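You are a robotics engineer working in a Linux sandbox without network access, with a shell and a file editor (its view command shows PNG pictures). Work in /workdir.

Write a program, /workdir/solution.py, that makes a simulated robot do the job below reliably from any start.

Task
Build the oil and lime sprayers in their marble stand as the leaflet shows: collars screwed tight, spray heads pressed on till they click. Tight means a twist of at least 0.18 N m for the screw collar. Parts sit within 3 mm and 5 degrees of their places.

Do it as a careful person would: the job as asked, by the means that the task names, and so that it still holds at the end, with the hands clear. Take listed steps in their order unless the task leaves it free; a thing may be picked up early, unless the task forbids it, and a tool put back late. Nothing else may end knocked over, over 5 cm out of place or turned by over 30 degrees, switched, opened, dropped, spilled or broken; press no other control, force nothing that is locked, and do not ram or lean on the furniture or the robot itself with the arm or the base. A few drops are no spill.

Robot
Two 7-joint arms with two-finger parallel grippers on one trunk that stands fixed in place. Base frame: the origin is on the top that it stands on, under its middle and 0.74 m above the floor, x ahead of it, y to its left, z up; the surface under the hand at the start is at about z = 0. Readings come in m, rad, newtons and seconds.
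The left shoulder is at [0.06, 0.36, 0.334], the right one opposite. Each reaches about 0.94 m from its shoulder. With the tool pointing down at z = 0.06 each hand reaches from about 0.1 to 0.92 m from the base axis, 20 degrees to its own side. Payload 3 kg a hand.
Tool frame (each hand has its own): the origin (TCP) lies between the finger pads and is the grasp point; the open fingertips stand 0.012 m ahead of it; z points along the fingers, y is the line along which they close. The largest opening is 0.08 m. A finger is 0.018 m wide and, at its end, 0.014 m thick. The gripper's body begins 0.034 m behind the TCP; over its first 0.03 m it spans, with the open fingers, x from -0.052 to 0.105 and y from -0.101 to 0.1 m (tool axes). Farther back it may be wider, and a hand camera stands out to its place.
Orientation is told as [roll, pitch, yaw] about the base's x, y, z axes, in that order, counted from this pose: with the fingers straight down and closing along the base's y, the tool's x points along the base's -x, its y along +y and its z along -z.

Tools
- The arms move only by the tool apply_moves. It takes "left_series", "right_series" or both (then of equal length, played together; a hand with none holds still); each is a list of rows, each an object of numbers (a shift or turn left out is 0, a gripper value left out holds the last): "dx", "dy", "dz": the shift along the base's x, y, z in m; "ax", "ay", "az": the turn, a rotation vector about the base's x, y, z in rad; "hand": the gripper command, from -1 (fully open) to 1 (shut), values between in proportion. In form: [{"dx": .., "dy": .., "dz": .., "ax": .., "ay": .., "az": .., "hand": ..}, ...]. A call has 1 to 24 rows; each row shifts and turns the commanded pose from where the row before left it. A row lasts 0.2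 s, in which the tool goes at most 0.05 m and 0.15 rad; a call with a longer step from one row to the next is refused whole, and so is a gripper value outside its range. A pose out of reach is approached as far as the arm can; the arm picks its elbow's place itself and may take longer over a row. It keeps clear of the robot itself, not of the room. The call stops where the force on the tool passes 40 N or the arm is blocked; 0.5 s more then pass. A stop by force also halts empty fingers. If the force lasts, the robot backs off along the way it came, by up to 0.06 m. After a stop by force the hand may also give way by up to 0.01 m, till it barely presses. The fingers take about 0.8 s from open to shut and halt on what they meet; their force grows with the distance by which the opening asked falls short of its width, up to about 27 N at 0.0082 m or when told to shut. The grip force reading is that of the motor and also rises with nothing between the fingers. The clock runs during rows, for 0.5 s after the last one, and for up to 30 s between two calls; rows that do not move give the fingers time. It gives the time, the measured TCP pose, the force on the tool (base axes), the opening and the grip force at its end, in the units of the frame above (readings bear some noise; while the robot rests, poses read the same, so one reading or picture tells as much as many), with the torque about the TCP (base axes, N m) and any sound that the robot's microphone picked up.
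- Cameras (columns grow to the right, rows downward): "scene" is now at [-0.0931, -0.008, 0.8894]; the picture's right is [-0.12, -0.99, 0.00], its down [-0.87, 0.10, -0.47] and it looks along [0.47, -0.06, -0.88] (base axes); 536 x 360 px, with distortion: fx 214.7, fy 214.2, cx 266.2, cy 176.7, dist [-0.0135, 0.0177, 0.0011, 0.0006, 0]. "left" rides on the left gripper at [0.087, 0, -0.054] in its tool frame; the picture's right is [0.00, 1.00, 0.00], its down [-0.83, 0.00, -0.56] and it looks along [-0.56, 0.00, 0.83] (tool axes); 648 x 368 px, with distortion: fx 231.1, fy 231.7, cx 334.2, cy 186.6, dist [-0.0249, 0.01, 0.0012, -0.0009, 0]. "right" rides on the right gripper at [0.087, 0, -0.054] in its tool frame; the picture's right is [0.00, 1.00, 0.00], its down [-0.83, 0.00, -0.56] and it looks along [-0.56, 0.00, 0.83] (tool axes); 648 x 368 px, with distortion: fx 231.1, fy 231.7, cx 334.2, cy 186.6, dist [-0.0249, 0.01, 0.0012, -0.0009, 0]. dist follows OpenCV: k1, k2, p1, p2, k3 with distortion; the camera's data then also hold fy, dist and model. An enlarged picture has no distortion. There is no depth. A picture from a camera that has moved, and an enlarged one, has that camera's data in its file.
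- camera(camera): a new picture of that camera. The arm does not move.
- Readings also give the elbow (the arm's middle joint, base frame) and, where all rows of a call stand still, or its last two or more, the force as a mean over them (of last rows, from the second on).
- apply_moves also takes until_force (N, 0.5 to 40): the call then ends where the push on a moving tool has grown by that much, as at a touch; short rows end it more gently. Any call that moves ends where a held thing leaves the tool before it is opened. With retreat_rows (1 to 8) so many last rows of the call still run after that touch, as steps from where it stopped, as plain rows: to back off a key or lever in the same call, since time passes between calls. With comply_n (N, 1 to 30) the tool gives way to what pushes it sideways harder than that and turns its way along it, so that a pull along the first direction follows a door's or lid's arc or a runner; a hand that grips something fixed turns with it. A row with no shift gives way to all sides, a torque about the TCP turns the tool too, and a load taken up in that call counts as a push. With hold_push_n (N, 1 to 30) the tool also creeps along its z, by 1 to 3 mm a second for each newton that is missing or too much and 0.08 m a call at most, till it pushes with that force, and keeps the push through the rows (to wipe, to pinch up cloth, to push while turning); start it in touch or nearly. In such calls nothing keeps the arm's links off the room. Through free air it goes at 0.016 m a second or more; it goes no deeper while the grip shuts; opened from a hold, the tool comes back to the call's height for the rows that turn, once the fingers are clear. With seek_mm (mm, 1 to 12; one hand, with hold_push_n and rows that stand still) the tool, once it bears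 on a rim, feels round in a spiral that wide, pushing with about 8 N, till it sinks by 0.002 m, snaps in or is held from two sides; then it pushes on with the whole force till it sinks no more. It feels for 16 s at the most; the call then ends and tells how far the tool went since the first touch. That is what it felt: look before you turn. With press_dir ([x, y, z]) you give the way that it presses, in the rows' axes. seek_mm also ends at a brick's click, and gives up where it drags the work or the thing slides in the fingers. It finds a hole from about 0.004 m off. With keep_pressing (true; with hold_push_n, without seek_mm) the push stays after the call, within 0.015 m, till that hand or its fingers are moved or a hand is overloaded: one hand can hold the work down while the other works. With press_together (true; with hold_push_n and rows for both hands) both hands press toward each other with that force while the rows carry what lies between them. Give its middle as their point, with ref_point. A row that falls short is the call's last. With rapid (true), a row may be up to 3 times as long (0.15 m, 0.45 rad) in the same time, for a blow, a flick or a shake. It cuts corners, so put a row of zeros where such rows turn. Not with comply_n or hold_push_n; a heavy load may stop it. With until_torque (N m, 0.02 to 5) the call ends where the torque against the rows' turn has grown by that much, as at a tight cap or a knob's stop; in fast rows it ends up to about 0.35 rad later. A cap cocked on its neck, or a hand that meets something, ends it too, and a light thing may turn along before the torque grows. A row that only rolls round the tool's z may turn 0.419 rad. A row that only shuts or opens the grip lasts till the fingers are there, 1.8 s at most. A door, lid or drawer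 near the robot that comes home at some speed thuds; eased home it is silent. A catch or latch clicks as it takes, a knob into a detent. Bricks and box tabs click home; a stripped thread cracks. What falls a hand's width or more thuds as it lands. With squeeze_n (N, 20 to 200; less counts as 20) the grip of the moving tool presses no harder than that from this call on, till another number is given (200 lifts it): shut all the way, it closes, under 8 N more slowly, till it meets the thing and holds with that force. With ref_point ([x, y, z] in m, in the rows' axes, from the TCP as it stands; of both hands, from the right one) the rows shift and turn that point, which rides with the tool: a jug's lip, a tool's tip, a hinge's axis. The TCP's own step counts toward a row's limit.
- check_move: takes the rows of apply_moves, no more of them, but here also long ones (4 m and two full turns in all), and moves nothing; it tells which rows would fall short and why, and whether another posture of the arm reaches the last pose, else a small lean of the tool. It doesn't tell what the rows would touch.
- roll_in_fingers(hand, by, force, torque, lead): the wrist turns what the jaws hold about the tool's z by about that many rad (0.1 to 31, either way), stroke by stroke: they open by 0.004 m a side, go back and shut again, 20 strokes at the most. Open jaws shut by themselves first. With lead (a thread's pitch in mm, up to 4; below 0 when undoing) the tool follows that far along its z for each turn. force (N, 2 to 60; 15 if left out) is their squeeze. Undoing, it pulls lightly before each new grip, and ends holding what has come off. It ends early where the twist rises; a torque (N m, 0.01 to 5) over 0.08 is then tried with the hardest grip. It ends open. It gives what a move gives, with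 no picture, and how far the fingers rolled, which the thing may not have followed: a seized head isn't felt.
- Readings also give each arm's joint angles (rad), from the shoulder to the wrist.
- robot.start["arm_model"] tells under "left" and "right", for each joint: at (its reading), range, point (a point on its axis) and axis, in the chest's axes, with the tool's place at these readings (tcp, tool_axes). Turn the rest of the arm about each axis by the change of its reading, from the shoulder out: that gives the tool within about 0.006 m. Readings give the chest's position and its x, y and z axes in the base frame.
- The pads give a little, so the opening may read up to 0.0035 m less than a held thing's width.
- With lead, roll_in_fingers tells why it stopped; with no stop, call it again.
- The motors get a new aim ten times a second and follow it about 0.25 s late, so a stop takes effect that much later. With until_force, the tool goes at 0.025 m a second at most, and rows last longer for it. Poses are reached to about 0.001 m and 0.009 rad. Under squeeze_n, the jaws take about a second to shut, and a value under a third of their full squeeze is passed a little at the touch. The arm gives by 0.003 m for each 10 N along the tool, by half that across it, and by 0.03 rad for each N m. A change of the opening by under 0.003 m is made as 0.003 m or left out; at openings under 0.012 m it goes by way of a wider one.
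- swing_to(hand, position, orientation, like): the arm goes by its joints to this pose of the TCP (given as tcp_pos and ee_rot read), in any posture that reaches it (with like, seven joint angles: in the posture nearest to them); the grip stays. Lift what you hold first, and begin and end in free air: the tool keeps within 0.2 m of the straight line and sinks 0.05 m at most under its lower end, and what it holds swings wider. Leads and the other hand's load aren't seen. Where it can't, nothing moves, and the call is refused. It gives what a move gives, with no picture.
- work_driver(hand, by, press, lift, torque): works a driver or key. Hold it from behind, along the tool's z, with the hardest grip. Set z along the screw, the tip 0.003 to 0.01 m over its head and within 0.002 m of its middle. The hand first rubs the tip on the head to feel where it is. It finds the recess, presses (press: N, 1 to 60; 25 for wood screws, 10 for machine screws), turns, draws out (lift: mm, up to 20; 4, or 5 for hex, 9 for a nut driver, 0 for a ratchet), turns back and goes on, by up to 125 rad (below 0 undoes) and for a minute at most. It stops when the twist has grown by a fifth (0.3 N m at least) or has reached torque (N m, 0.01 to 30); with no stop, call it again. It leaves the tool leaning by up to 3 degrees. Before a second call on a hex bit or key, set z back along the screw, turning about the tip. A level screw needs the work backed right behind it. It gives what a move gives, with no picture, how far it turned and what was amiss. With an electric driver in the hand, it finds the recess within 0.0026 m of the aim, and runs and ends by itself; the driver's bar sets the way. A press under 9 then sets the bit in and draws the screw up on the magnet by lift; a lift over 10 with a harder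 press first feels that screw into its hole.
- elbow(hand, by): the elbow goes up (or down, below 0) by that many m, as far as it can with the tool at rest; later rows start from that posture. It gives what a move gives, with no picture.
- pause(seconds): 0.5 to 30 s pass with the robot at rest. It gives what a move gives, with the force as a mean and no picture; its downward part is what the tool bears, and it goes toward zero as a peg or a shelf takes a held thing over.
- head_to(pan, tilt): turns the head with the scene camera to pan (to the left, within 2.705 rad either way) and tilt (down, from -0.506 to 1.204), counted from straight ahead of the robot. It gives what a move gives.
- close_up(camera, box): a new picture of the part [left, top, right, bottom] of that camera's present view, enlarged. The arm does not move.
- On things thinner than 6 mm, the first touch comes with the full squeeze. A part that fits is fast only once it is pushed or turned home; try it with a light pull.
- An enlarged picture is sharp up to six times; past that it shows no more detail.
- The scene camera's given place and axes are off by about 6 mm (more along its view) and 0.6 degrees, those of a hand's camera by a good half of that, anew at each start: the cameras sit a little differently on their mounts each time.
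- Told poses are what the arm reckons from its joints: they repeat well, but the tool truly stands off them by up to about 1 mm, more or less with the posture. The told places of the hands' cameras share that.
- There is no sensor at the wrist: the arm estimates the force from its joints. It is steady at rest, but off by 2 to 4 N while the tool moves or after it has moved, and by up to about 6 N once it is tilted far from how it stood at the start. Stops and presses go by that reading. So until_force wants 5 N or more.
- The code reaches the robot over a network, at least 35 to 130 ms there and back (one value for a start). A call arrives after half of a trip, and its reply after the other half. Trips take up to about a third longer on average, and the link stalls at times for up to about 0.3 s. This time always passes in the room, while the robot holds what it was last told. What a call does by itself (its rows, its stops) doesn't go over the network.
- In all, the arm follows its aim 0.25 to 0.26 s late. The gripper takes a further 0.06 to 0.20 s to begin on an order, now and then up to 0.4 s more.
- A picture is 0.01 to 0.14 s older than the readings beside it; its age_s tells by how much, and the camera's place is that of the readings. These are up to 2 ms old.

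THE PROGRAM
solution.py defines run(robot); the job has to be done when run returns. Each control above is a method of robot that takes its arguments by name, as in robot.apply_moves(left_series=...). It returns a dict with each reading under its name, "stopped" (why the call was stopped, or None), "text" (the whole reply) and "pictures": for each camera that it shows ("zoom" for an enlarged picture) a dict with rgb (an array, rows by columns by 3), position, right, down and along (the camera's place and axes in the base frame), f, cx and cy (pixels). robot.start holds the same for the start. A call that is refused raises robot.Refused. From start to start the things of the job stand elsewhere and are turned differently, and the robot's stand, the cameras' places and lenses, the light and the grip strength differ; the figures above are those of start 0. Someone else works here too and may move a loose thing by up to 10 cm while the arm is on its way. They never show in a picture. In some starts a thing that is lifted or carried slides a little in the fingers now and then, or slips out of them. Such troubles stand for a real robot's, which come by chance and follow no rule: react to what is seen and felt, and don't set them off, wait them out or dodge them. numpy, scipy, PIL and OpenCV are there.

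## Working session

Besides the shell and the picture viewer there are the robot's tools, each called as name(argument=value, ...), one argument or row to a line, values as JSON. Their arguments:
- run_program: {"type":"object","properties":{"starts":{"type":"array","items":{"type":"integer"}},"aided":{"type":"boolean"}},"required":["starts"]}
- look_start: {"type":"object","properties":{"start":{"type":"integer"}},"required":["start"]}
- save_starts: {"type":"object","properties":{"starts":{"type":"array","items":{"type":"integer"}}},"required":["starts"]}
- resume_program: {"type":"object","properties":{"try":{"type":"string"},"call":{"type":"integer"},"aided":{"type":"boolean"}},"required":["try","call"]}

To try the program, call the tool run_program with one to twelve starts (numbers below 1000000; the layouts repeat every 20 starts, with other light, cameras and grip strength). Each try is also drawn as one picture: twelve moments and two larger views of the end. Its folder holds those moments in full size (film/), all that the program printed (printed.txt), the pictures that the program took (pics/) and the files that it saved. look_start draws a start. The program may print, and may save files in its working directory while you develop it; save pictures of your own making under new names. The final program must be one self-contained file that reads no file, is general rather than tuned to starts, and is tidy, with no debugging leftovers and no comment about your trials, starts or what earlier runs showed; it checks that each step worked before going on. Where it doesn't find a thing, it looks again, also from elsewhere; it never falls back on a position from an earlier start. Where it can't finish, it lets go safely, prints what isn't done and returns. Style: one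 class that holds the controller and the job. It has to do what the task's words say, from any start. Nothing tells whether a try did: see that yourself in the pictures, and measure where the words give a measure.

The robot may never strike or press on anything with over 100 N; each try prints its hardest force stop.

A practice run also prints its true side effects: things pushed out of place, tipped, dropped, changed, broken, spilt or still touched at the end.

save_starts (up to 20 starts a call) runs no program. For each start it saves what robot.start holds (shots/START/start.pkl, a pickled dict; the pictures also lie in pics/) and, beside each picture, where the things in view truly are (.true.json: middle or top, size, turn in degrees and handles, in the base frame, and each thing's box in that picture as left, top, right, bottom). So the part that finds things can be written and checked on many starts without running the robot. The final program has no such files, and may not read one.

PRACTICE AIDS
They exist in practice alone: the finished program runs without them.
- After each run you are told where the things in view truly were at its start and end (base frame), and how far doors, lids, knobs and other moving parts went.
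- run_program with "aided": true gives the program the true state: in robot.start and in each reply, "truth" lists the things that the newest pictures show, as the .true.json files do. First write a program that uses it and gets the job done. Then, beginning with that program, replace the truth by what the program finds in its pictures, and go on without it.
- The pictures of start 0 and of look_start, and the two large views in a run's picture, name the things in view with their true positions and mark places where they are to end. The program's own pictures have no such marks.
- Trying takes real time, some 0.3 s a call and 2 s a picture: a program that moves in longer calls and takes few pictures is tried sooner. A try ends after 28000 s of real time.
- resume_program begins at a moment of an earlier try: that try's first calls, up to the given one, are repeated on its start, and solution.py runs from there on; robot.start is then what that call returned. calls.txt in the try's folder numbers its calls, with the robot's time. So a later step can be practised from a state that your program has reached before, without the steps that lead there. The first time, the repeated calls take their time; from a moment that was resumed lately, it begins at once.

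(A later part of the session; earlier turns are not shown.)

run_program(
  starts=[222,223,224,225,226,227,228,229,230,231,232,233],
)

```text
start 222: the program ran to its end; ended at 637 s after 341 calls; force stops 0; side effects: none; picture: runs/064_start222/film.png
truly, at the start (base frame, m): marble stand middle [0.293, 0.024, 0.015], turned -7.0 degrees; oil sprayer bottle middle [0.351, 0.253, 0.056], turned -81.0 degrees; spray pump middle [0.365, -0.167, 0.074], turned -92.0 degrees; lime juice bottle middle [0.365, 0.164, 0.056], turned -81.0 degrees; spray pump middle [0.363, -0.239, 0.074], turned -92.0 degrees; screw collar middle [0.275, -0.161, 0.012], turned -92.0 degrees; screw collar middle [0.273, -0.241, 0.012], turned -92.0 degrees; green spray head middle [0.265, 0.234, 0.013], turned -81.0 degrees; sprayer leaflet middle [0.577, -0.003, 0.133], turned -93.0 degrees; grey tray middle [0.318, 0.203, 0.007], turned -81.0 degrees; orange napkin middle [0.464, -0.425, 0.019], its own corners [[0.526, -0.39, 0.018], [0.559, -0.511, 0.021], [0.444, -0.545, 0.001], [0.387, -0.32, 0.001]], 38% lying open; pump holder middle [0.364, -0.203, 0.056], turned -92.0 degrees; black tray middle [0.319, -0.202, 0.007], turned -92.0 degrees
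truly, at the end (base frame, m): marble stand middle [0.293, 0.024, 0.015], turned -7.0 degrees; oil sprayer bottle middle [0.257, 0.029, 0.06], turned -99.0 degrees; lime juice bottle middle [0.33, 0.02, 0.06], turned -99.0 degrees; spray pump middle [0.33, 0.019, 0.079], turned -104.0 degrees; screw collar middle [0.257, 0.029, 0.109], turned -76.0 degrees; yellow spray head middle [0.257, 0.029, 0.139], turned -7.0 degrees; screw collar middle [0.33, 0.02, 0.109], turned 99.0 degrees; green spray head middle [0.33, 0.019, 0.139], turned -8.0 degrees

start 223: the program ran to its end; ended at 772 s after 327 calls; force stops 0; side effects: none; picture: runs/064_start223/film.png
truly, at the start (base frame, m): marble stand middle [0.327, -0.002, 0.015], turned -156.0 degrees; oil sprayer bottle middle [0.365, 0.238, 0.056], turned -95.0 degrees; spray pump middle [0.36, -0.162, 0.074], turned -83.0 degrees; lime juice bottle middle [0.357, 0.148, 0.056], turned -95.0 degrees; spray pump middle [0.369, -0.233, 0.074], turned -83.0 degrees; screw collar middle [0.27, -0.169, 0.012], turned -83.0 degrees; yellow spray head middle [0.27, 0.16, 0.013], turned -95.0 degrees; screw collar middle [0.28, -0.248, 0.012], turned -83.0 degrees; green spray head middle [0.277, 0.24, 0.013], turned -95.0 degrees; sprayer leaflet middle [0.559, -0.058, 0.133], turned -94.0 degrees; grey tray middle [0.321, 0.196, 0.007], turned -95.0 degrees; pump holder middle [0.364, -0.198, 0.056], turned -83.0 degrees; orange napkin middle [0.464, -0.425, 0.019], its own corners [[0.526, -0.39, 0.018], [0.559, -0.511, 0.021], [0.444, -0.545, 0.001], [0.387, -0.32, 0.001]], 38% lying open
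truly, at the end (base frame, m): marble stand middle [0.326, -0.001, 0.015], turned -157.0 degrees; oil sprayer bottle middle [0.36, 0.013, 0.06], turned 22.0 degrees; spray pump middle [0.36, 0.013, 0.079], turned -52.0 degrees; lime juice bottle middle [0.292, -0.016, 0.06], turned -159.0 degrees; spray pump middle [0.292, -0.016, 0.079], turned -101.0 degrees; screw collar middle [0.36, 0.013, 0.109], turned 132.0 degrees; yellow spray head middle [0.36, 0.013, 0.139], turned -158.0 degrees; screw collar middle [0.292, -0.016, 0.109], turned -54.0 degrees; green spray head middle [0.292, -0.016, 0.139], turned -157.0 degrees

start 224: the program ran to its end; ended at 620 s after 331 calls; force stops 0; side effects: none; picture: runs/064_start224/film.png
truly, at the start (base frame, m): marble stand middle [0.28, -0.024, 0.015], turned 99.0 degrees; oil sprayer bottle middle [0.315, 0.22, 0.056], turned -90.0 degrees; spray pump middle [0.303, -0.195, 0.074], turned -73.0 degrees; lime juice bottle middle [0.315, 0.13, 0.056], turned -90.0 degrees; spray pump middle [0.325, -0.264, 0.074], turned -73.0 degrees; screw collar middle [0.216, -0.218, 0.012], turned -73.0 degrees; yellow spray head middle [0.227, 0.135, 0.013], turned -90.0 degrees; screw collar middle [0.24, -0.294, 0.012], turned -73.0 degrees; green spray head middle [0.227, 0.215, 0.013], turned -90.0 degrees; sprayer leaflet middle [0.521, -0.009, 0.133], turned -89.0 degrees; pump holder middle [0.314, -0.229, 0.056], turned -73.0 degrees; orange napkin middle [0.414, -0.475, 0.019], its own corners [[0.476, -0.44, 0.018], [0.509, -0.561, 0.021], [0.394, -0.595, 0.001], [0.337, -0.37, 0.001]], 38% lying open; black tray middle [0.271, -0.243, 0.007], turned -73.0 degrees
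truly, at the end (base frame, m): marble stand middle [0.28, -0.024, 0.015], turned 99.0 degrees; oil sprayer bottle middle [0.285, -0.061, 0.06], turned -82.0 degrees; lime juice bottle middle [0.275, 0.013, 0.06], turned -83.0 degrees; spray pump middle [0.275, 0.013, 0.079], turned -171.0 degrees; screw collar middle [0.285, -0.061, 0.109], turned -65.0 degrees; yellow spray head middle [0.285, -0.06, 0.139], turned 99.0 degrees; screw collar middle [0.275, 0.013, 0.109], turned -154.0 degrees; green spray head middle [0.275, 0.013, 0.139], turned 96.0 degrees

start 225: the program ran to its end; ended at 796 s after 357 calls; force stops 0; side effects: none; picture: runs/064_start225/film.png
truly, at the start (base frame, m): marble stand middle [0.287, -0.013, 0.015], turned 91.0 degrees; oil sprayer bottle middle [0.365, 0.261, 0.056], turned -87.0 degrees; spray pump middle [0.37, -0.169, 0.074], turned -90.0 degrees; lime juice bottle middle [0.369, 0.171, 0.056], turned -87.0 degrees; spray pump middle [0.37, -0.241, 0.074], turned -90.0 degrees; screw collar middle [0.28, -0.165, 0.012], turned -90.0 degrees; yellow spray head middle [0.281, 0.172, 0.013], turned -87.0 degrees; screw collar middle [0.28, -0.245, 0.012], turned -90.0 degrees; green spray head middle [0.277, 0.252, 0.013], turned -87.0 degrees; sprayer leaflet middle [0.561, -0.001, 0.133], turned -89.0 degrees; grey tray middle [0.327, 0.214, 0.007], turned -87.0 degrees; pump holder middle [0.37, -0.205, 0.056], turned -90.0 degrees; orange napkin middle [0.464, -0.425, 0.019], its own corners [[0.526, -0.39, 0.018], [0.559, -0.511, 0.021], [0.444, -0.545, 0.001], [0.387, -0.32, 0.001]], 38% lying open; black tray middle [0.325, -0.205, 0.007], turned -90.0 degrees
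truly, at the end (base frame, m): marble stand middle [0.287, -0.013, 0.015], turned 90.0 degrees; oil sprayer bottle middle [0.287, -0.05, 0.06], turned -91.0 degrees; spray pump middle [0.287, -0.05, 0.079], turned -176.0 degrees; lime juice bottle middle [0.287, 0.024, 0.06], turned -92.0 degrees; spray pump middle [0.287, 0.025, 0.079], turned -93.0 degrees; screw collar middle [0.287, 0.024, 0.109], turned -160.0 degrees; yellow spray head middle [0.287, -0.05, 0.139], turned 91.0 degrees; screw collar middle [0.287, -0.05, 0.109], turned -129.0 degrees; green spray head middle [0.287, 0.025, 0.139], turned 89.0 degrees

start 226: the program ran to its end; ended at 722 s after 358 calls; force stops 0; side effects: none; picture: runs/064_start226/film.png
truly, at the start (base frame, m): marble stand middle [0.345, 0.11, 0.015], turned -14.0 degrees; oil sprayer bottle middle [0.365, 0.32, 0.056], turned -90.0 degrees; spray pump middle [0.371, -0.116, 0.074], turned -89.0 degrees; lime juice bottle middle [0.365, 0.23, 0.056], turned -90.0 degrees; spray pump middle [0.373, -0.188, 0.074], turned -89.0 degrees; screw collar middle [0.281, -0.114, 0.012], turned -89.0 degrees; screw collar middle [0.283, -0.194, 0.012], turned -89.0 degrees; sprayer leaflet middle [0.563, 0.118, 0.133], turned -86.0 degrees; pump holder middle [0.372, -0.152, 0.056], turned -89.0 degrees; grey tray middle [0.325, 0.275, 0.007], turned -90.0 degrees; black tray middle [0.327, -0.153, 0.007], turned -89.0 degrees
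truly, at the end (base frame, m): marble stand middle [0.345, 0.11, 0.015], turned -15.0 degrees; oil sprayer bottle middle [0.31, 0.12, 0.06], turned -106.0 degrees; spray pump middle [0.31, 0.12, 0.079], turned -107.0 degrees; lime juice bottle middle [0.381, 0.101, 0.06], turned -104.0 degrees; spray pump middle [0.382, 0.101, 0.079], turned -102.0 degrees; screw collar middle [0.31, 0.12, 0.109], turned -74.0 degrees; yellow spray head middle [0.31, 0.12, 0.139], turned -15.0 degrees; screw collar middle [0.381, 0.101, 0.109], turned 89.0 degrees; green spray head middle [0.382, 0.101, 0.139], turned -15.0 degrees

start 227: the program ran to its end; ended at 630 s after 356 calls; force stops 0; side effects: none; picture: runs/064_start227/film.png
truly, at the start (base frame, m): marble stand middle [0.343, -0.036, 0.015], turned 77.0 degrees; oil sprayer bottle middle [0.365, 0.22, 0.056], turned -90.0 degrees; spray pump middle [0.372, -0.216, 0.074], turned -89.0 degrees; lime juice bottle middle [0.365, 0.13, 0.056], turned -90.0 degrees; spray pump middle [0.372, -0.288, 0.074], turned -89.0 degrees; screw collar middle [0.282, -0.213, 0.012], turned -89.0 degrees; yellow spray head middle [0.277, 0.135, 0.013], turned -90.0 degrees; screw collar middle [0.282, -0.293, 0.012], turned -89.0 degrees; green spray head middle [0.277, 0.215, 0.013], turned -90.0 degrees; orange napkin middle [0.464, -0.475, 0.019], its own corners [[0.526, -0.44, 0.018], [0.559, -0.561, 0.021], [0.444, -0.595, 0.001], [0.387, -0.37, 0.001]], 38% lying open; pump holder middle [0.372, -0.252, 0.056], turned -89.0 degrees; sprayer leaflet middle [0.564, -0.048, 0.133], turned -94.0 degrees; black tray middle [0.327, -0.253, 0.007], turned -89.0 degrees; grey tray middle [0.325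, 0.175, 0.007], turned -90.0 degrees
truly, at the end (base frame, m): marble stand middle [0.343, -0.035, 0.015], turned 76.0 degrees; oil sprayer bottle middle [0.334, -0.071, 0.06], turned -105.0 degrees; lime juice bottle middle [0.352, 0.001, 0.06], turned -105.0 degrees; spray pump middle [0.352, 0.0, 0.079], turned -14.0 degrees; screw collar middle [0.334, -0.071, 0.109], turned -83.0 degrees; yellow spray head middle [0.334, -0.072, 0.139], turned 78.0 degrees; screw collar middle [0.352, 0.001, 0.109], turned 167.0 degrees; green spray head middle [0.352, 0.0, 0.139], turned 78.0 degrees

start 228: the program ran to its end; ended at 642 s after 337 calls; force stops 0; side effects: none; picture: runs/064_start228/film.png
truly, at the start (base frame, m): marble stand middle [0.352, 0.016, 0.015], turned -74.0 degrees; oil sprayer bottle middle [0.365, 0.27, 0.056], turned -90.0 degrees; spray pump middle [0.372, -0.151, 0.074], turned -91.0 degrees; lime juice bottle middle [0.365, 0.18, 0.056], turned -90.0 degrees; spray pump middle [0.37, -0.223, 0.074], turned -91.0 degrees; screw collar middle [0.282, -0.145, 0.012], turned -91.0 degrees; yellow spray head middle [0.277, 0.185, 0.013], turned -90.0 degrees; screw collar middle [0.28, -0.225, 0.012], turned -91.0 degrees; green spray head middle [0.277, 0.265, 0.013], turned -90.0 degrees; pump holder middle [0.371, -0.187, 0.056], turned -91.0 degrees; sprayer leaflet middle [0.574, 0.094, 0.133], turned -87.0 degrees; orange napkin middle [0.464, -0.425, 0.019], its own corners [[0.526, -0.39, 0.018], [0.559, -0.511, 0.021], [0.444, -0.545, 0.001], [0.387, -0.32, 0.001]], 38% lying open; black tray middle [0.326, -0.186, 0.007], turned -91.0 degrees; grey tray middle [0.325, 0.225, 0.007], turned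 -90.0 degrees
truly, at the end (base frame, m): marble stand middle [0.352, 0.016, 0.015], turned -74.0 degrees; oil sprayer bottle middle [0.341, 0.052, 0.06], turned -166.0 degrees; lime juice bottle middle [0.362, -0.02, 0.06], turned -76.0 degrees; spray pump middle [0.362, -0.019, 0.079], turned -163.0 degrees; screw collar middle [0.341, 0.052, 0.109], turned -146.0 degrees; yellow spray head middle [0.341, 0.052, 0.139], turned -74.0 degrees; screw collar middle [0.362, -0.02, 0.109], turned -113.0 degrees; green spray head middle [0.362, -0.019, 0.139], turned -75.0 degrees

start 229: the program ran to its end; ended at 633 s after 337 calls; force stops 0; side effects: none; picture: runs/064_start229/film.png
truly, at the start (base frame, m): marble stand middle [0.371, -0.003, 0.015], turned 68.0 degrees; oil sprayer bottle middle [0.361, 0.256, 0.056], turned -88.0 degrees; spray pump middle [0.37, -0.169, 0.074], turned -90.0 degrees; lime juice bottle middle [0.364, 0.166, 0.056], turned -88.0 degrees; spray pump middle [0.37, -0.241, 0.074], turned -90.0 degrees; screw collar middle [0.28, -0.165, 0.012], turned -90.0 degrees; yellow spray head middle [0.275, 0.168, 0.013], turned -88.0 degrees; screw collar middle [0.28, -0.245, 0.012], turned -90.0 degrees; green spray head middle [0.273, 0.248, 0.013], turned -88.0 degrees; pump holder middle [0.37, -0.205, 0.056], turned -90.0 degrees; sprayer leaflet middle [0.564, -0.004, 0.133], turned -88.0 degrees; black tray middle [0.325, -0.205, 0.007], turned -90.0 degrees; orange napkin middle [0.464, -0.425, 0.019], its own corners [[0.526, -0.39, 0.018], [0.559, -0.511, 0.021], [0.444, -0.545, 0.001], [0.387, -0.32, 0.001]], 38% lying open; grey tray middle [0.322, 0.21, 0.007], turned -88.0 degrees
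truly, at the end (base frame, m): marble stand middle [0.371, -0.003, 0.015], turned 67.0 degrees; oil sprayer bottle middle [0.357, -0.037, 0.06], turned -113.0 degrees; spray pump middle [0.356, -0.037, 0.079], turned -20.0 degrees; lime juice bottle middle [0.385, 0.031, 0.06], turned -114.0 degrees; spray pump middle [0.385, 0.031, 0.079], turned -118.0 degrees; screw collar middle [0.357, -0.037, 0.109], turned -90.0 degrees; yellow spray head middle [0.356, -0.037, 0.139], turned 69.0 degrees; screw collar middle [0.385, 0.031, 0.109], turned 168.0 degrees; green spray head middle [0.385, 0.031, 0.139], turned 66.0 degrees

start 230: the program ran to its end; ended at 678 s after 335 calls; force stops 0; side effects: none; picture: runs/064_start230/film.png
truly, at the start (base frame, m): marble stand middle [0.297, 0.01, 0.015], turned 136.0 degrees; oil sprayer bottle middle [0.364, 0.261, 0.056], turned -95.0 degrees; spray pump middle [0.371, -0.152, 0.074], turned -92.0 degrees; lime juice bottle middle [0.356, 0.171, 0.056], turned -95.0 degrees; spray pump middle [0.368, -0.224, 0.074], turned -92.0 degrees; screw collar middle [0.281, -0.144, 0.012], turned -92.0 degrees; yellow spray head middle [0.269, 0.183, 0.013], turned -95.0 degrees; screw collar middle [0.278, -0.224, 0.012], turned -92.0 degrees; green spray head middle [0.276, 0.263, 0.013], turned -95.0 degrees; sprayer leaflet middle [0.566, -0.017, 0.133], turned -89.0 degrees; pump holder middle [0.369, -0.188, 0.056], turned -92.0 degrees; grey tray middle [0.32, 0.219, 0.007], turned -95.0 degrees; orange napkin middle [0.464, -0.425, 0.019], its own corners [[0.526, -0.39, 0.018], [0.559, -0.511, 0.021], [0.444, -0.545, 0.001], [0.387, -0.32, 0.001]], 38% lying open
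truly, at the end (base frame, m): marble stand middle [0.297, 0.011, 0.015], turned 135.0 degrees; oil sprayer bottle middle [0.324, -0.016, 0.06], turned -46.0 degrees; spray pump middle [0.324, -0.016, 0.079], turned -137.0 degrees; lime juice bottle middle [0.271, 0.037, 0.06], turned -137.0 degrees; spray pump middle [0.27, 0.037, 0.079], turned -74.0 degrees; screw collar middle [0.271, 0.037, 0.109], turned -119.0 degrees; yellow spray head middle [0.324, -0.016, 0.139], turned 136.0 degrees; screw collar middle [0.324, -0.016, 0.109], turned 55.0 degrees; green spray head middle [0.27, 0.037, 0.139], turned 135.0 degrees

start 231: the program ran to its end; ended at 751 s after 399 calls; force stops 0; side effects: none; picture: runs/064_start231/film.png
truly, at the start (base frame, m): marble stand middle [0.355, 0.049, 0.015], turned -19.0 degrees; oil sprayer bottle middle [0.365, 0.27, 0.056], turned -90.0 degrees; spray pump middle [0.366, -0.169, 0.074], turned -91.0 degrees; lime juice bottle middle [0.365, 0.18, 0.056], turned -90.0 degrees; spray pump middle [0.365, -0.241, 0.074], turned -91.0 degrees; screw collar middle [0.276, -0.163, 0.012], turned -91.0 degrees; yellow spray head middle [0.277, 0.185, 0.013], turned -90.0 degrees; screw collar middle [0.275, -0.243, 0.012], turned -91.0 degrees; green spray head middle [0.277, 0.265, 0.013], turned -90.0 degrees; sprayer leaflet middle [0.577, 0.005, 0.133], turned -96.0 degrees; pump holder middle [0.365, -0.205, 0.056], turned -91.0 degrees; grey tray middle [0.325, 0.225, 0.007], turned -90.0 degrees; black tray middle [0.32, -0.204, 0.007], turned -91.0 degrees; orange napkin middle [0.464, -0.425, 0.019], its own corners [[0.526, -0.39, 0.018], [0.559, -0.511, 0.021], [0.444, -0.545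, 0.001], [0.387, -0.32, 0.001]], 38% lying open
truly, at the end (base frame, m): marble stand middle [0.354, 0.047, 0.015], turned -20.0 degrees; oil sprayer bottle middle [0.32, 0.06, 0.06], turned 160.0 degrees; lime juice bottle middle [0.389, 0.035, 0.06], turned -111.0 degrees; spray pump middle [0.389, 0.034, 0.079], turned -145.0 degrees; screw collar middle [0.32, 0.06, 0.109], turned -89.0 degrees; yellow spray head middle [0.32, 0.06, 0.139], turned -20.0 degrees; screw collar middle [0.389, 0.035, 0.109], turned 69.0 degrees; green spray head middle [0.389, 0.034, 0.139], turned -21.0 degrees

start 232: the program ran to its end; ended at 675 s after 344 calls; force stops 0; side effects: none; picture: runs/064_start232/film.png
truly, at the start (base frame, m): marble stand middle [0.314, -0.088, 0.015], turned 52.0 degrees; oil sprayer bottle middle [0.365, 0.17, 0.056], turned -90.0 degrees; spray pump middle [0.363, -0.265, 0.074], turned -92.0 degrees; lime juice bottle middle [0.365, 0.08, 0.056], turned -90.0 degrees; spray pump middle [0.36, -0.337, 0.074], turned -92.0 degrees; screw collar middle [0.273, -0.257, 0.012], turned -92.0 degrees; yellow spray head middle [0.277, 0.085, 0.013], turned -90.0 degrees; screw collar middle [0.27, -0.337, 0.012], turned -92.0 degrees; green spray head middle [0.277, 0.165, 0.013], turned -90.0 degrees; sprayer leaflet middle [0.559, -0.018, 0.133], turned -92.0 degrees; pump holder middle [0.361, -0.301, 0.056], turned -92.0 degrees; black tray middle [0.317, -0.299, 0.007], turned -92.0 degrees; orange napkin middle [0.464, -0.525, 0.019], its own corners [[0.526, -0.49, 0.018], [0.559, -0.611, 0.021], [0.444, -0.645, 0.001], [0.387, -0.42, 0.001]], 38% lying open; grey tray middle [0.325, 0.125, 0.007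], turned -90.0 degrees
truly, at the end (base frame, m): marble stand middle [0.314, -0.088, 0.015], turned 52.0 degrees; oil sprayer bottle middle [0.291, -0.117, 0.06], turned -40.0 degrees; lime juice bottle middle [0.337, -0.059, 0.06], turned -130.0 degrees; spray pump middle [0.337, -0.059, 0.079], turned -40.0 degrees; screw collar middle [0.291, -0.117, 0.109], turned -111.0 degrees; yellow spray head middle [0.291, -0.118, 0.139], turned 52.0 degrees; screw collar middle [0.337, -0.059, 0.109], turned 151.0 degrees; green spray head middle [0.337, -0.059, 0.139], turned 52.0 degrees

start 233: the program ran to its end; ended at 740 s after 480 calls; force stops 0; side effects: none; picture: runs/064_start233/film.png
truly, at the start (base frame, m): marble stand middle [0.27, 0.07, 0.015], turned 167.0 degrees; oil sprayer bottle middle [0.315, 0.32, 0.056], turned -90.0 degrees; spray pump middle [0.317, -0.111, 0.074], turned -94.0 degrees; lime juice bottle middle [0.315, 0.23, 0.056], turned -90.0 degrees; spray pump middle [0.312, -0.183, 0.074], turned -94.0 degrees; screw collar middle [0.228, -0.101, 0.012], turned -94.0 degrees; yellow spray head middle [0.227, 0.235, 0.013], turned -90.0 degrees; screw collar middle [0.222, -0.18, 0.012], turned -94.0 degrees; green spray head middle [0.227, 0.315, 0.013], turned -90.0 degrees; sprayer leaflet middle [0.524, 0.064, 0.133], turned -86.0 degrees; pump holder middle [0.315, -0.147, 0.056], turned -94.0 degrees; black tray middle [0.27, -0.144, 0.007], turned -94.0 degrees; grey tray middle [0.275, 0.275, 0.007], turned -90.0 degrees; orange napkin middle [0.414, -0.375, 0.019], its own corners [[0.476, -0.34, 0.018], [0.509, -0.461, 0.021], [0.394, -0.495, 0.001], [0.337, -0.27, 0.001]], 38% lying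 open
truly, at the end (base frame, m): marble stand middle [0.27, 0.07, 0.015], turned 167.0 degrees; oil sprayer bottle middle [0.306, 0.062, 0.06], turned -14.0 degrees; spray pump middle [0.234, 0.079, 0.079], turned -116.0 degrees; lime juice bottle middle [0.234, 0.078, 0.06], turned -104.0 degrees; screw collar middle [0.306, 0.062, 0.109], turned 96.0 degrees; yellow spray head middle [0.306, 0.061, 0.139], turned 168.0 degrees; screw collar middle [0.234, 0.078, 0.109], turned -93.0 degrees; green spray head middle [0.234, 0.079, 0.139], turned 167.0 degrees
```

```bash
cd /workdir; cmp solution.py final_v3.py && echo same; wc -l solution.py; ls runs | tail -5; ls runs/064_start233; cat runs/064_start233/printed.txt | head; grep -n "open(\|truth\|imwrite\|pickle" solution.py
```

```text
same
1355 solution.py
064_start229
064_start230
064_start231
064_start232
064_start233
calls.txt
film
film.png
pics
printed.txt
solution.py
```

View /workdir/runs/064_start233/film.png

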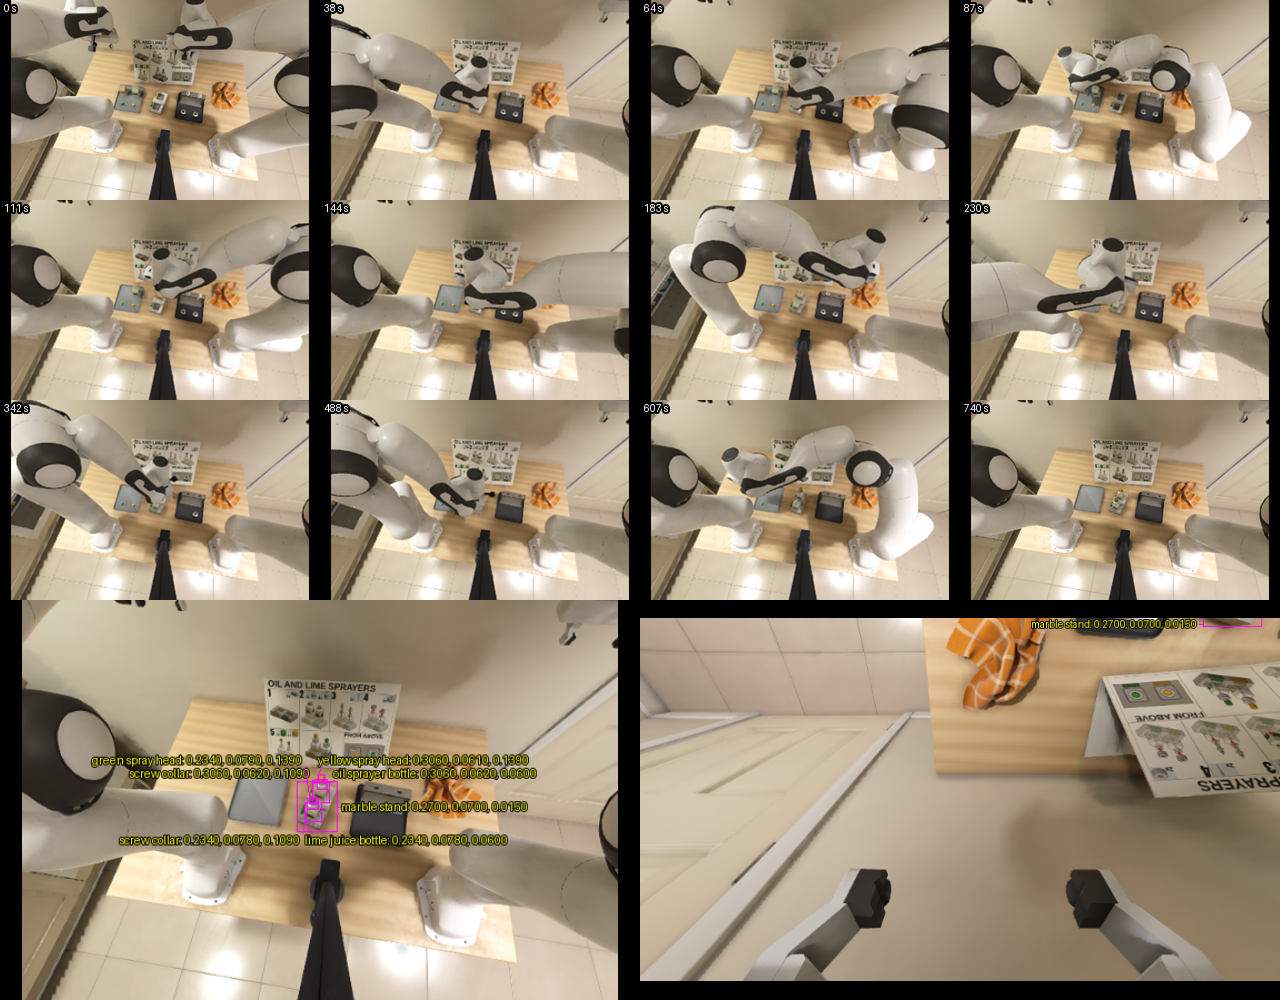

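run_program(
  starts=[234,235,236,237,238,239,240,241],
  aided=false,
)

```text
start 234: the program ran to its end; ended at 853 s after 375 calls; force stops 0; side effects: none; picture: runs/065_start234/film.png
truly, at the start (base frame, m): marble stand middle [0.36, 0.036, 0.015], turned -173.0 degrees; oil sprayer bottle middle [0.361, 0.261, 0.056], turned -92.0 degrees; spray pump middle [0.364, -0.151, 0.074], turned -93.0 degrees; lime juice bottle middle [0.357, 0.171, 0.056], turned -92.0 degrees; spray pump middle [0.36, -0.223, 0.074], turned -93.0 degrees; screw collar middle [0.274, -0.142, 0.012], turned -93.0 degrees; yellow spray head middle [0.269, 0.18, 0.013], turned -92.0 degrees; screw collar middle [0.27, -0.221, 0.012], turned -93.0 degrees; green spray head middle [0.272, 0.26, 0.013], turned -92.0 degrees; sprayer leaflet middle [0.572, -0.031, 0.133], turned -92.0 degrees; pump holder middle [0.362, -0.187, 0.056], turned -93.0 degrees; orange napkin middle [0.464, -0.425, 0.019], its own corners [[0.526, -0.39, 0.018], [0.559, -0.511, 0.021], [0.444, -0.545, 0.001], [0.387, -0.32, 0.001]], 38% lying open; grey tray middle [0.319, 0.218, 0.007], turned -92.0 degrees; black tray middle [0.317, -0.184, 0.007], turned -93.0 degrees
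truly, at the end (base frame, m): marble stand middle [0.359, 0.036, 0.015], turned -174.0 degrees; oil sprayer bottle middle [0.397, 0.04, 0.06], turned -84.0 degrees; spray pump middle [0.323, 0.032, 0.079], turned -79.0 degrees; lime juice bottle middle [0.323, 0.032, 0.06], turned -83.0 degrees; spray pump middle [0.397, 0.04, 0.079], turned -84.0 degrees; screw collar middle [0.323, 0.032, 0.109], turned -64.0 degrees; yellow spray head middle [0.397, 0.04, 0.139], turned -174.0 degrees; screw collar middle [0.397, 0.04, 0.109], turned 98.0 degrees; green spray head middle [0.323, 0.032, 0.139], turned -173.0 degrees

start 235: the program ran to its end; ended at 649 s after 338 calls; force stops 0; side effects: none; picture: runs/065_start235/film.png
truly, at the start (base frame, m): marble stand middle [0.358, 0.031, 0.015], turned -128.0 degrees; oil sprayer bottle middle [0.365, 0.27, 0.056], turned -90.0 degrees; spray pump middle [0.357, -0.17, 0.074], turned -90.0 degrees; lime juice bottle middle [0.365, 0.18, 0.056], turned -90.0 degrees; spray pump middle [0.357, -0.242, 0.074], turned -90.0 degrees; screw collar middle [0.267, -0.166, 0.012], turned -90.0 degrees; yellow spray head middle [0.277, 0.185, 0.013], turned -90.0 degrees; screw collar middle [0.267, -0.246, 0.012], turned -90.0 degrees; green spray head middle [0.277, 0.265, 0.013], turned -90.0 degrees; sprayer leaflet middle [0.577, 0.04, 0.133], turned -89.0 degrees; pump holder middle [0.357, -0.206, 0.056], turned -90.0 degrees; orange napkin middle [0.464, -0.425, 0.019], its own corners [[0.526, -0.39, 0.018], [0.559, -0.511, 0.021], [0.444, -0.545, 0.001], [0.387, -0.32, 0.001]], 38% lying open; grey tray middle [0.325, 0.225, 0.007], turned -90.0 degrees; black tray middle [0.312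, -0.206, 0.007], turned -90.0 degrees
truly, at the end (base frame, m): marble stand middle [0.358, 0.031, 0.015], turned -128.0 degrees; oil sprayer bottle middle [0.381, 0.06, 0.06], turned 51.0 degrees; spray pump middle [0.381, 0.06, 0.079], turned -41.0 degrees; lime juice bottle middle [0.335, 0.002, 0.06], turned -130.0 degrees; spray pump middle [0.335, 0.001, 0.079], turned -157.0 degrees; screw collar middle [0.381, 0.06, 0.109], turned 177.0 degrees; yellow spray head middle [0.381, 0.06, 0.139], turned -127.0 degrees; screw collar middle [0.335, 0.002, 0.109], turned -121.0 degrees; green spray head middle [0.335, 0.001, 0.139], turned -128.0 degrees

start 236: the program ran to its end; ended at 618 s after 329 calls; force stops 0; side effects: none; picture: runs/065_start236/film.png
truly, at the start (base frame, m): marble stand middle [0.35, -0.099, 0.015], turned 150.0 degrees; oil sprayer bottle middle [0.352, 0.15, 0.056], turned -81.0 degrees; spray pump middle [0.371, -0.269, 0.074], turned -98.0 degrees; lime juice bottle middle [0.367, 0.061, 0.056], turned -81.0 degrees; spray pump middle [0.361, -0.34, 0.074], turned -98.0 degrees; screw collar middle [0.282, -0.253, 0.012], turned -98.0 degrees; yellow spray head middle [0.279, 0.052, 0.013], turned -81.0 degrees; screw collar middle [0.271, -0.332, 0.012], turned -98.0 degrees; green spray head middle [0.266, 0.131, 0.013], turned -81.0 degrees; sprayer leaflet middle [0.578, -0.07, 0.133], turned -87.0 degrees; orange napkin middle [0.464, -0.525, 0.019], its own corners [[0.527, -0.49, 0.018], [0.559, -0.611, 0.021], [0.444, -0.645, 0.001], [0.387, -0.42, 0.001]], 38% lying open; pump holder middle [0.366, -0.304, 0.056], turned -98.0 degrees; grey tray middle [0.32, 0.099, 0.007],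 turned -81.0 degrees; black tray middle [0.321, -0.298, 0.007], turned -98.0 degrees
truly, at the end (base frame, m): marble stand middle [0.35, -0.099, 0.015], turned 150.0 degrees; oil sprayer bottle middle [0.382, -0.118, 0.06], turned 149.0 degrees; spray pump middle [0.318, -0.08, 0.079], turned -122.0 degrees; lime juice bottle middle [0.318, -0.081, 0.06], turned -31.0 degrees; spray pump middle [0.382, -0.118, 0.079], turned -121.0 degrees; screw collar middle [0.318, -0.081, 0.109], turned -102.0 degrees; yellow spray head middle [0.382, -0.118, 0.139], turned 149.0 degrees; screw collar middle [0.382, -0.118, 0.109], turned 71.0 degrees; green spray head middle [0.318, -0.08, 0.139], turned 152.0 degrees

start 237: the program ran to its end; ended at 649 s after 334 calls; force stops 0; side effects: none; picture: runs/065_start237/film.png
truly, at the start (base frame, m): marble stand middle [0.294, -0.011, 0.015], turned -169.0 degrees; oil sprayer bottle middle [0.299, 0.22, 0.056], turned -88.0 degrees; spray pump middle [0.32, -0.219, 0.074], turned -90.0 degrees; lime juice bottle middle [0.302, 0.13, 0.056], turned -88.0 degrees; spray pump middle [0.32, -0.291, 0.074], turned -90.0 degrees; screw collar middle [0.23, -0.215, 0.012], turned -90.0 degrees; yellow spray head middle [0.214, 0.132, 0.013], turned -88.0 degrees; screw collar middle [0.23, -0.295, 0.012], turned -90.0 degrees; green spray head middle [0.211, 0.212, 0.013], turned -88.0 degrees; sprayer leaflet middle [0.527, -0.118, 0.133], turned -91.0 degrees; orange napkin middle [0.414, -0.475, 0.019], its own corners [[0.476, -0.44, 0.018], [0.509, -0.561, 0.021], [0.394, -0.595, 0.001], [0.337, -0.37, 0.001]], 38% lying open; pump holder middle [0.32, -0.255, 0.056], turned -90.0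 degrees; black tray middle [0.275, -0.255, 0.007], turned -90.0 degrees
truly, at the end (base frame, m): marble stand middle [0.295, -0.011, 0.015], turned -169.0 degrees; oil sprayer bottle middle [0.331, -0.004, 0.06], turned 9.0 degrees; spray pump middle [0.331, -0.005, 0.079], turned -79.0 degrees; lime juice bottle middle [0.258, -0.018, 0.06], turned -81.0 degrees; spray pump middle [0.259, -0.017, 0.079], turned -85.0 degrees; screw collar middle [0.331, -0.004, 0.109], turned 121.0 degrees; yellow spray head middle [0.331, -0.005, 0.139], turned -169.0 degrees; screw collar middle [0.258, -0.018, 0.109], turned -70.0 degrees; green spray head middle [0.259, -0.017, 0.139], turned -169.0 degrees

start 238: the program ran to its end; ended at 745 s after 770 calls; force stops 0; side effects: none; picture: runs/065_start238/film.png
truly, at the start (base frame, m): marble stand middle [0.226, 0.067, 0.015], turned 31.0 degrees; oil sprayer bottle middle [0.314, 0.304, 0.056], turned -90.0 degrees; spray pump middle [0.323, -0.105, 0.074], turned -93.0 degrees; lime juice bottle middle [0.315, 0.214, 0.056], turned -90.0 degrees; spray pump middle [0.32, -0.177, 0.074], turned -93.0 degrees; screw collar middle [0.234, -0.097, 0.012], turned -93.0 degrees; yellow spray head middle [0.227, 0.219, 0.013], turned -90.0 degrees; screw collar middle [0.23, -0.177, 0.012], turned -93.0 degrees; green spray head middle [0.226, 0.299, 0.013], turned -90.0 degrees; sprayer leaflet middle [0.512, 0.017, 0.133], turned -93.0 degrees; pump holder middle [0.322, -0.141, 0.056], turned -93.0 degrees; grey tray middle [0.275, 0.259, 0.007], turned -90.0 degrees; black tray middle [0.277, -0.139, 0.007], turned -93.0 degrees; orange napkin middle [0.414, -0.375, 0.019],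 its own corners [[0.476, -0.34, 0.018], [0.509, -0.461, 0.021], [0.394, -0.495, 0.001], [0.337, -0.27, 0.001]], 38% lying open
truly, at the end (base frame, m): marble stand middle [0.226, 0.068, 0.015], turned 30.0 degrees; oil sprayer bottle middle [0.194, 0.049, 0.06], turned -151.0 degrees; lime juice bottle middle [0.258, 0.087, 0.06], turned -60.0 degrees; spray pump middle [0.258, 0.087, 0.079], turned -66.0 degrees; screw collar middle [0.194, 0.049, 0.109], turned -42.0 degrees; yellow spray head middle [0.194, 0.049, 0.139], turned 31.0 degrees; screw collar middle [0.258, 0.087, 0.109], turned 134.0 degrees; green spray head middle [0.258, 0.087, 0.139], turned 32.0 degrees

start 239: the program ran to its end; ended at 737 s after 382 calls; force stops 0; side effects: none; picture: runs/065_start239/film.png
truly, at the start (base frame, m): marble stand middle [0.249, -0.09, 0.015], turned 158.0 degrees; oil sprayer bottle middle [0.317, 0.167, 0.056], turned -90.0 degrees; spray pump middle [0.302, -0.252, 0.074], turned -84.0 degrees; lime juice bottle middle [0.317, 0.077, 0.056], turned -90.0 degrees; spray pump middle [0.31, -0.324, 0.074], turned -84.0 degrees; screw collar middle [0.212, -0.258, 0.012], turned -84.0 degrees; yellow spray head middle [0.229, 0.082, 0.013], turned -90.0 degrees; screw collar middle [0.221, -0.338, 0.012], turned -84.0 degrees; green spray head middle [0.229, 0.162, 0.013], turned -90.0 degrees; sprayer leaflet middle [0.525, -0.096, 0.133], turned -90.0 degrees; orange napkin middle [0.414, -0.525, 0.019], its own corners [[0.477, -0.49, 0.018], [0.509, -0.611, 0.021], [0.394, -0.645, 0.001], [0.337, -0.42, 0.001]], 38% lying open; pump holder middle [0.306, -0.288, 0.056], turned -84.0 degrees; grey tray middle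 [0.277, 0.122, 0.007], turned -90.0 degrees; black tray middle [0.261, -0.293, 0.007], turned -84.0 degrees
truly, at the end (base frame, m): marble stand middle [0.25, -0.087, 0.015], turned 153.0 degrees; oil sprayer bottle middle [0.283, -0.104, 0.06], turned -28.0 degrees; lime juice bottle middle [0.216, -0.07, 0.06], turned -118.0 degrees; spray pump middle [0.216, -0.07, 0.079], turned -90.0 degrees; screw collar middle [0.216, -0.07, 0.109], turned -100.0 degrees; yellow spray head middle [0.282, -0.105, 0.139], turned 154.0 degrees; screw collar middle [0.283, -0.104, 0.109], turned 95.0 degrees; green spray head middle [0.216, -0.07, 0.139], turned 152.0 degrees

start 240: the program ran to its end; ended at 793 s after 350 calls; force stops 0; side effects: none; picture: runs/065_start240/film.png
truly, at the start (base frame, m): marble stand middle [0.35, -0.095, 0.015], turned -141.0 degrees; oil sprayer bottle middle [0.365, 0.17, 0.056], turned -90.0 degrees; spray pump middle [0.358, -0.26, 0.074], turned -81.0 degrees; lime juice bottle middle [0.365, 0.08, 0.056], turned -90.0 degrees; spray pump middle [0.369, -0.331, 0.074], turned -81.0 degrees; screw collar middle [0.269, -0.27, 0.012], turned -81.0 degrees; yellow spray head middle [0.277, 0.085, 0.013], turned -90.0 degrees; screw collar middle [0.281, -0.349, 0.012], turned -81.0 degrees; green spray head middle [0.277, 0.165, 0.013], turned -90.0 degrees; sprayer leaflet middle [0.566, -0.146, 0.133], turned -87.0 degrees; orange napkin middle [0.464, -0.525, 0.019], its own corners [[0.527, -0.49, 0.018], [0.559, -0.611, 0.021], [0.444, -0.645, 0.001], [0.387, -0.42, 0.001]], 38% lying open; pump holder middle [0.364, -0.295, 0.056], turned -81.0 degrees; black tray middle [0.319, -0.302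, 0.007], turned -81.0 degrees
truly, at the end (base frame, m): marble stand middle [0.349, -0.094, 0.015], turned -144.0 degrees; oil sprayer bottle middle [0.379, -0.072, 0.06], turned -145.0 degrees; spray pump middle [0.379, -0.072, 0.079], turned -63.0 degrees; lime juice bottle middle [0.319, -0.115, 0.06], turned -55.0 degrees; spray pump middle [0.319, -0.116, 0.079], turned -149.0 degrees; screw collar middle [0.379, -0.072, 0.109], turned 142.0 degrees; yellow spray head middle [0.379, -0.072, 0.139], turned -144.0 degrees; screw collar middle [0.319, -0.115, 0.109], turned -42.0 degrees; green spray head middle [0.319, -0.116, 0.139], turned -144.0 degrees

start 241: the program ran to its end; ended at 782 s after 382 calls; force stops 0; side effects: none; picture: runs/065_start241/film.png
truly, at the start (base frame, m): marble stand middle [0.288, -0.035, 0.015], turned -14.0 degrees; oil sprayer bottle middle [0.365, 0.27, 0.056], turned -90.0 degrees; spray pump middle [0.357, -0.166, 0.074], turned -87.0 degrees; lime juice bottle middle [0.365, 0.18, 0.056], turned -90.0 degrees; spray pump middle [0.36, -0.238, 0.074], turned -87.0 degrees; screw collar middle [0.266, -0.167, 0.012], turned -87.0 degrees; yellow spray head middle [0.277, 0.185, 0.013], turned -90.0 degrees; screw collar middle [0.27, -0.246, 0.012], turned -87.0 degrees; green spray head middle [0.277, 0.265, 0.013], turned -90.0 degrees; sprayer leaflet middle [0.57, -0.005, 0.133], turned -81.0 degrees; pump holder middle [0.358, -0.202, 0.056], turned -87.0 degrees; orange napkin middle [0.464, -0.425, 0.019], its own corners [[0.526, -0.39, 0.018], [0.559, -0.511, 0.021], [0.444, -0.545, 0.001], [0.387, -0.32, 0.001]], 38% lying open; black tray middle [0.313, -0.204, 0.007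], turned -87.0 degrees; grey tray middle [0.325, 0.225, 0.007], turned -90.0 degrees
truly, at the end (base frame, m): marble stand middle [0.288, -0.035, 0.015], turned -15.0 degrees; oil sprayer bottle middle [0.253, -0.025, 0.06], turned 166.0 degrees; lime juice bottle middle [0.324, -0.044, 0.06], turned -106.0 degrees; spray pump middle [0.323, -0.045, 0.079], turned -107.0 degrees; screw collar middle [0.253, -0.025, 0.109], turned -71.0 degrees; yellow spray head middle [0.253, -0.025, 0.139], turned -15.0 degrees; screw collar middle [0.324, -0.044, 0.109], turned 87.0 degrees; green spray head middle [0.323, -0.045, 0.139], turned -14.0 degrees
```

```bash
cd /workdir; for s in 234 235 236 237 238 239 240 241; do echo "== $s"; cat runs/065_start$s/printed.txt; done; head -5 runs/065_start238/calls.txt | cut -c1-200; echo; for s in 237 238 239; do echo "== $s"; awk '{for(i=1;i<=NF;i++) if ($i ~ /^(apply_moves|camera|close_up|check_move|swing_to|roll_in_fingers|pause|head_to|elbow)/) {gsub(/[^a-z_].*/,"",$i); c[$i]++; break}} END{for(k in c) print k, c[k]}' runs/065_start$s/calls.txt; done
```

```text
== 234
== 235
== 236
== 237
== 238
== 239
== 240
== 241
1 1.2 s apply_moves
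2 3.6 s apply_moves
3 4.5 s swing_to
4 5.7 s apply_moves
5 8.9 s apply_moves

== 237
swing_to 7
roll_in_fingers 3
check_move 48
apply_moves 195
close_up 81
== 238
swing_to 8
roll_in_fingers 4
check_move 462
apply_moves 212
close_up 84
== 239
swing_to 6
roll_in_fingers 3
check_move 67
apply_moves 223
close_up 83
```

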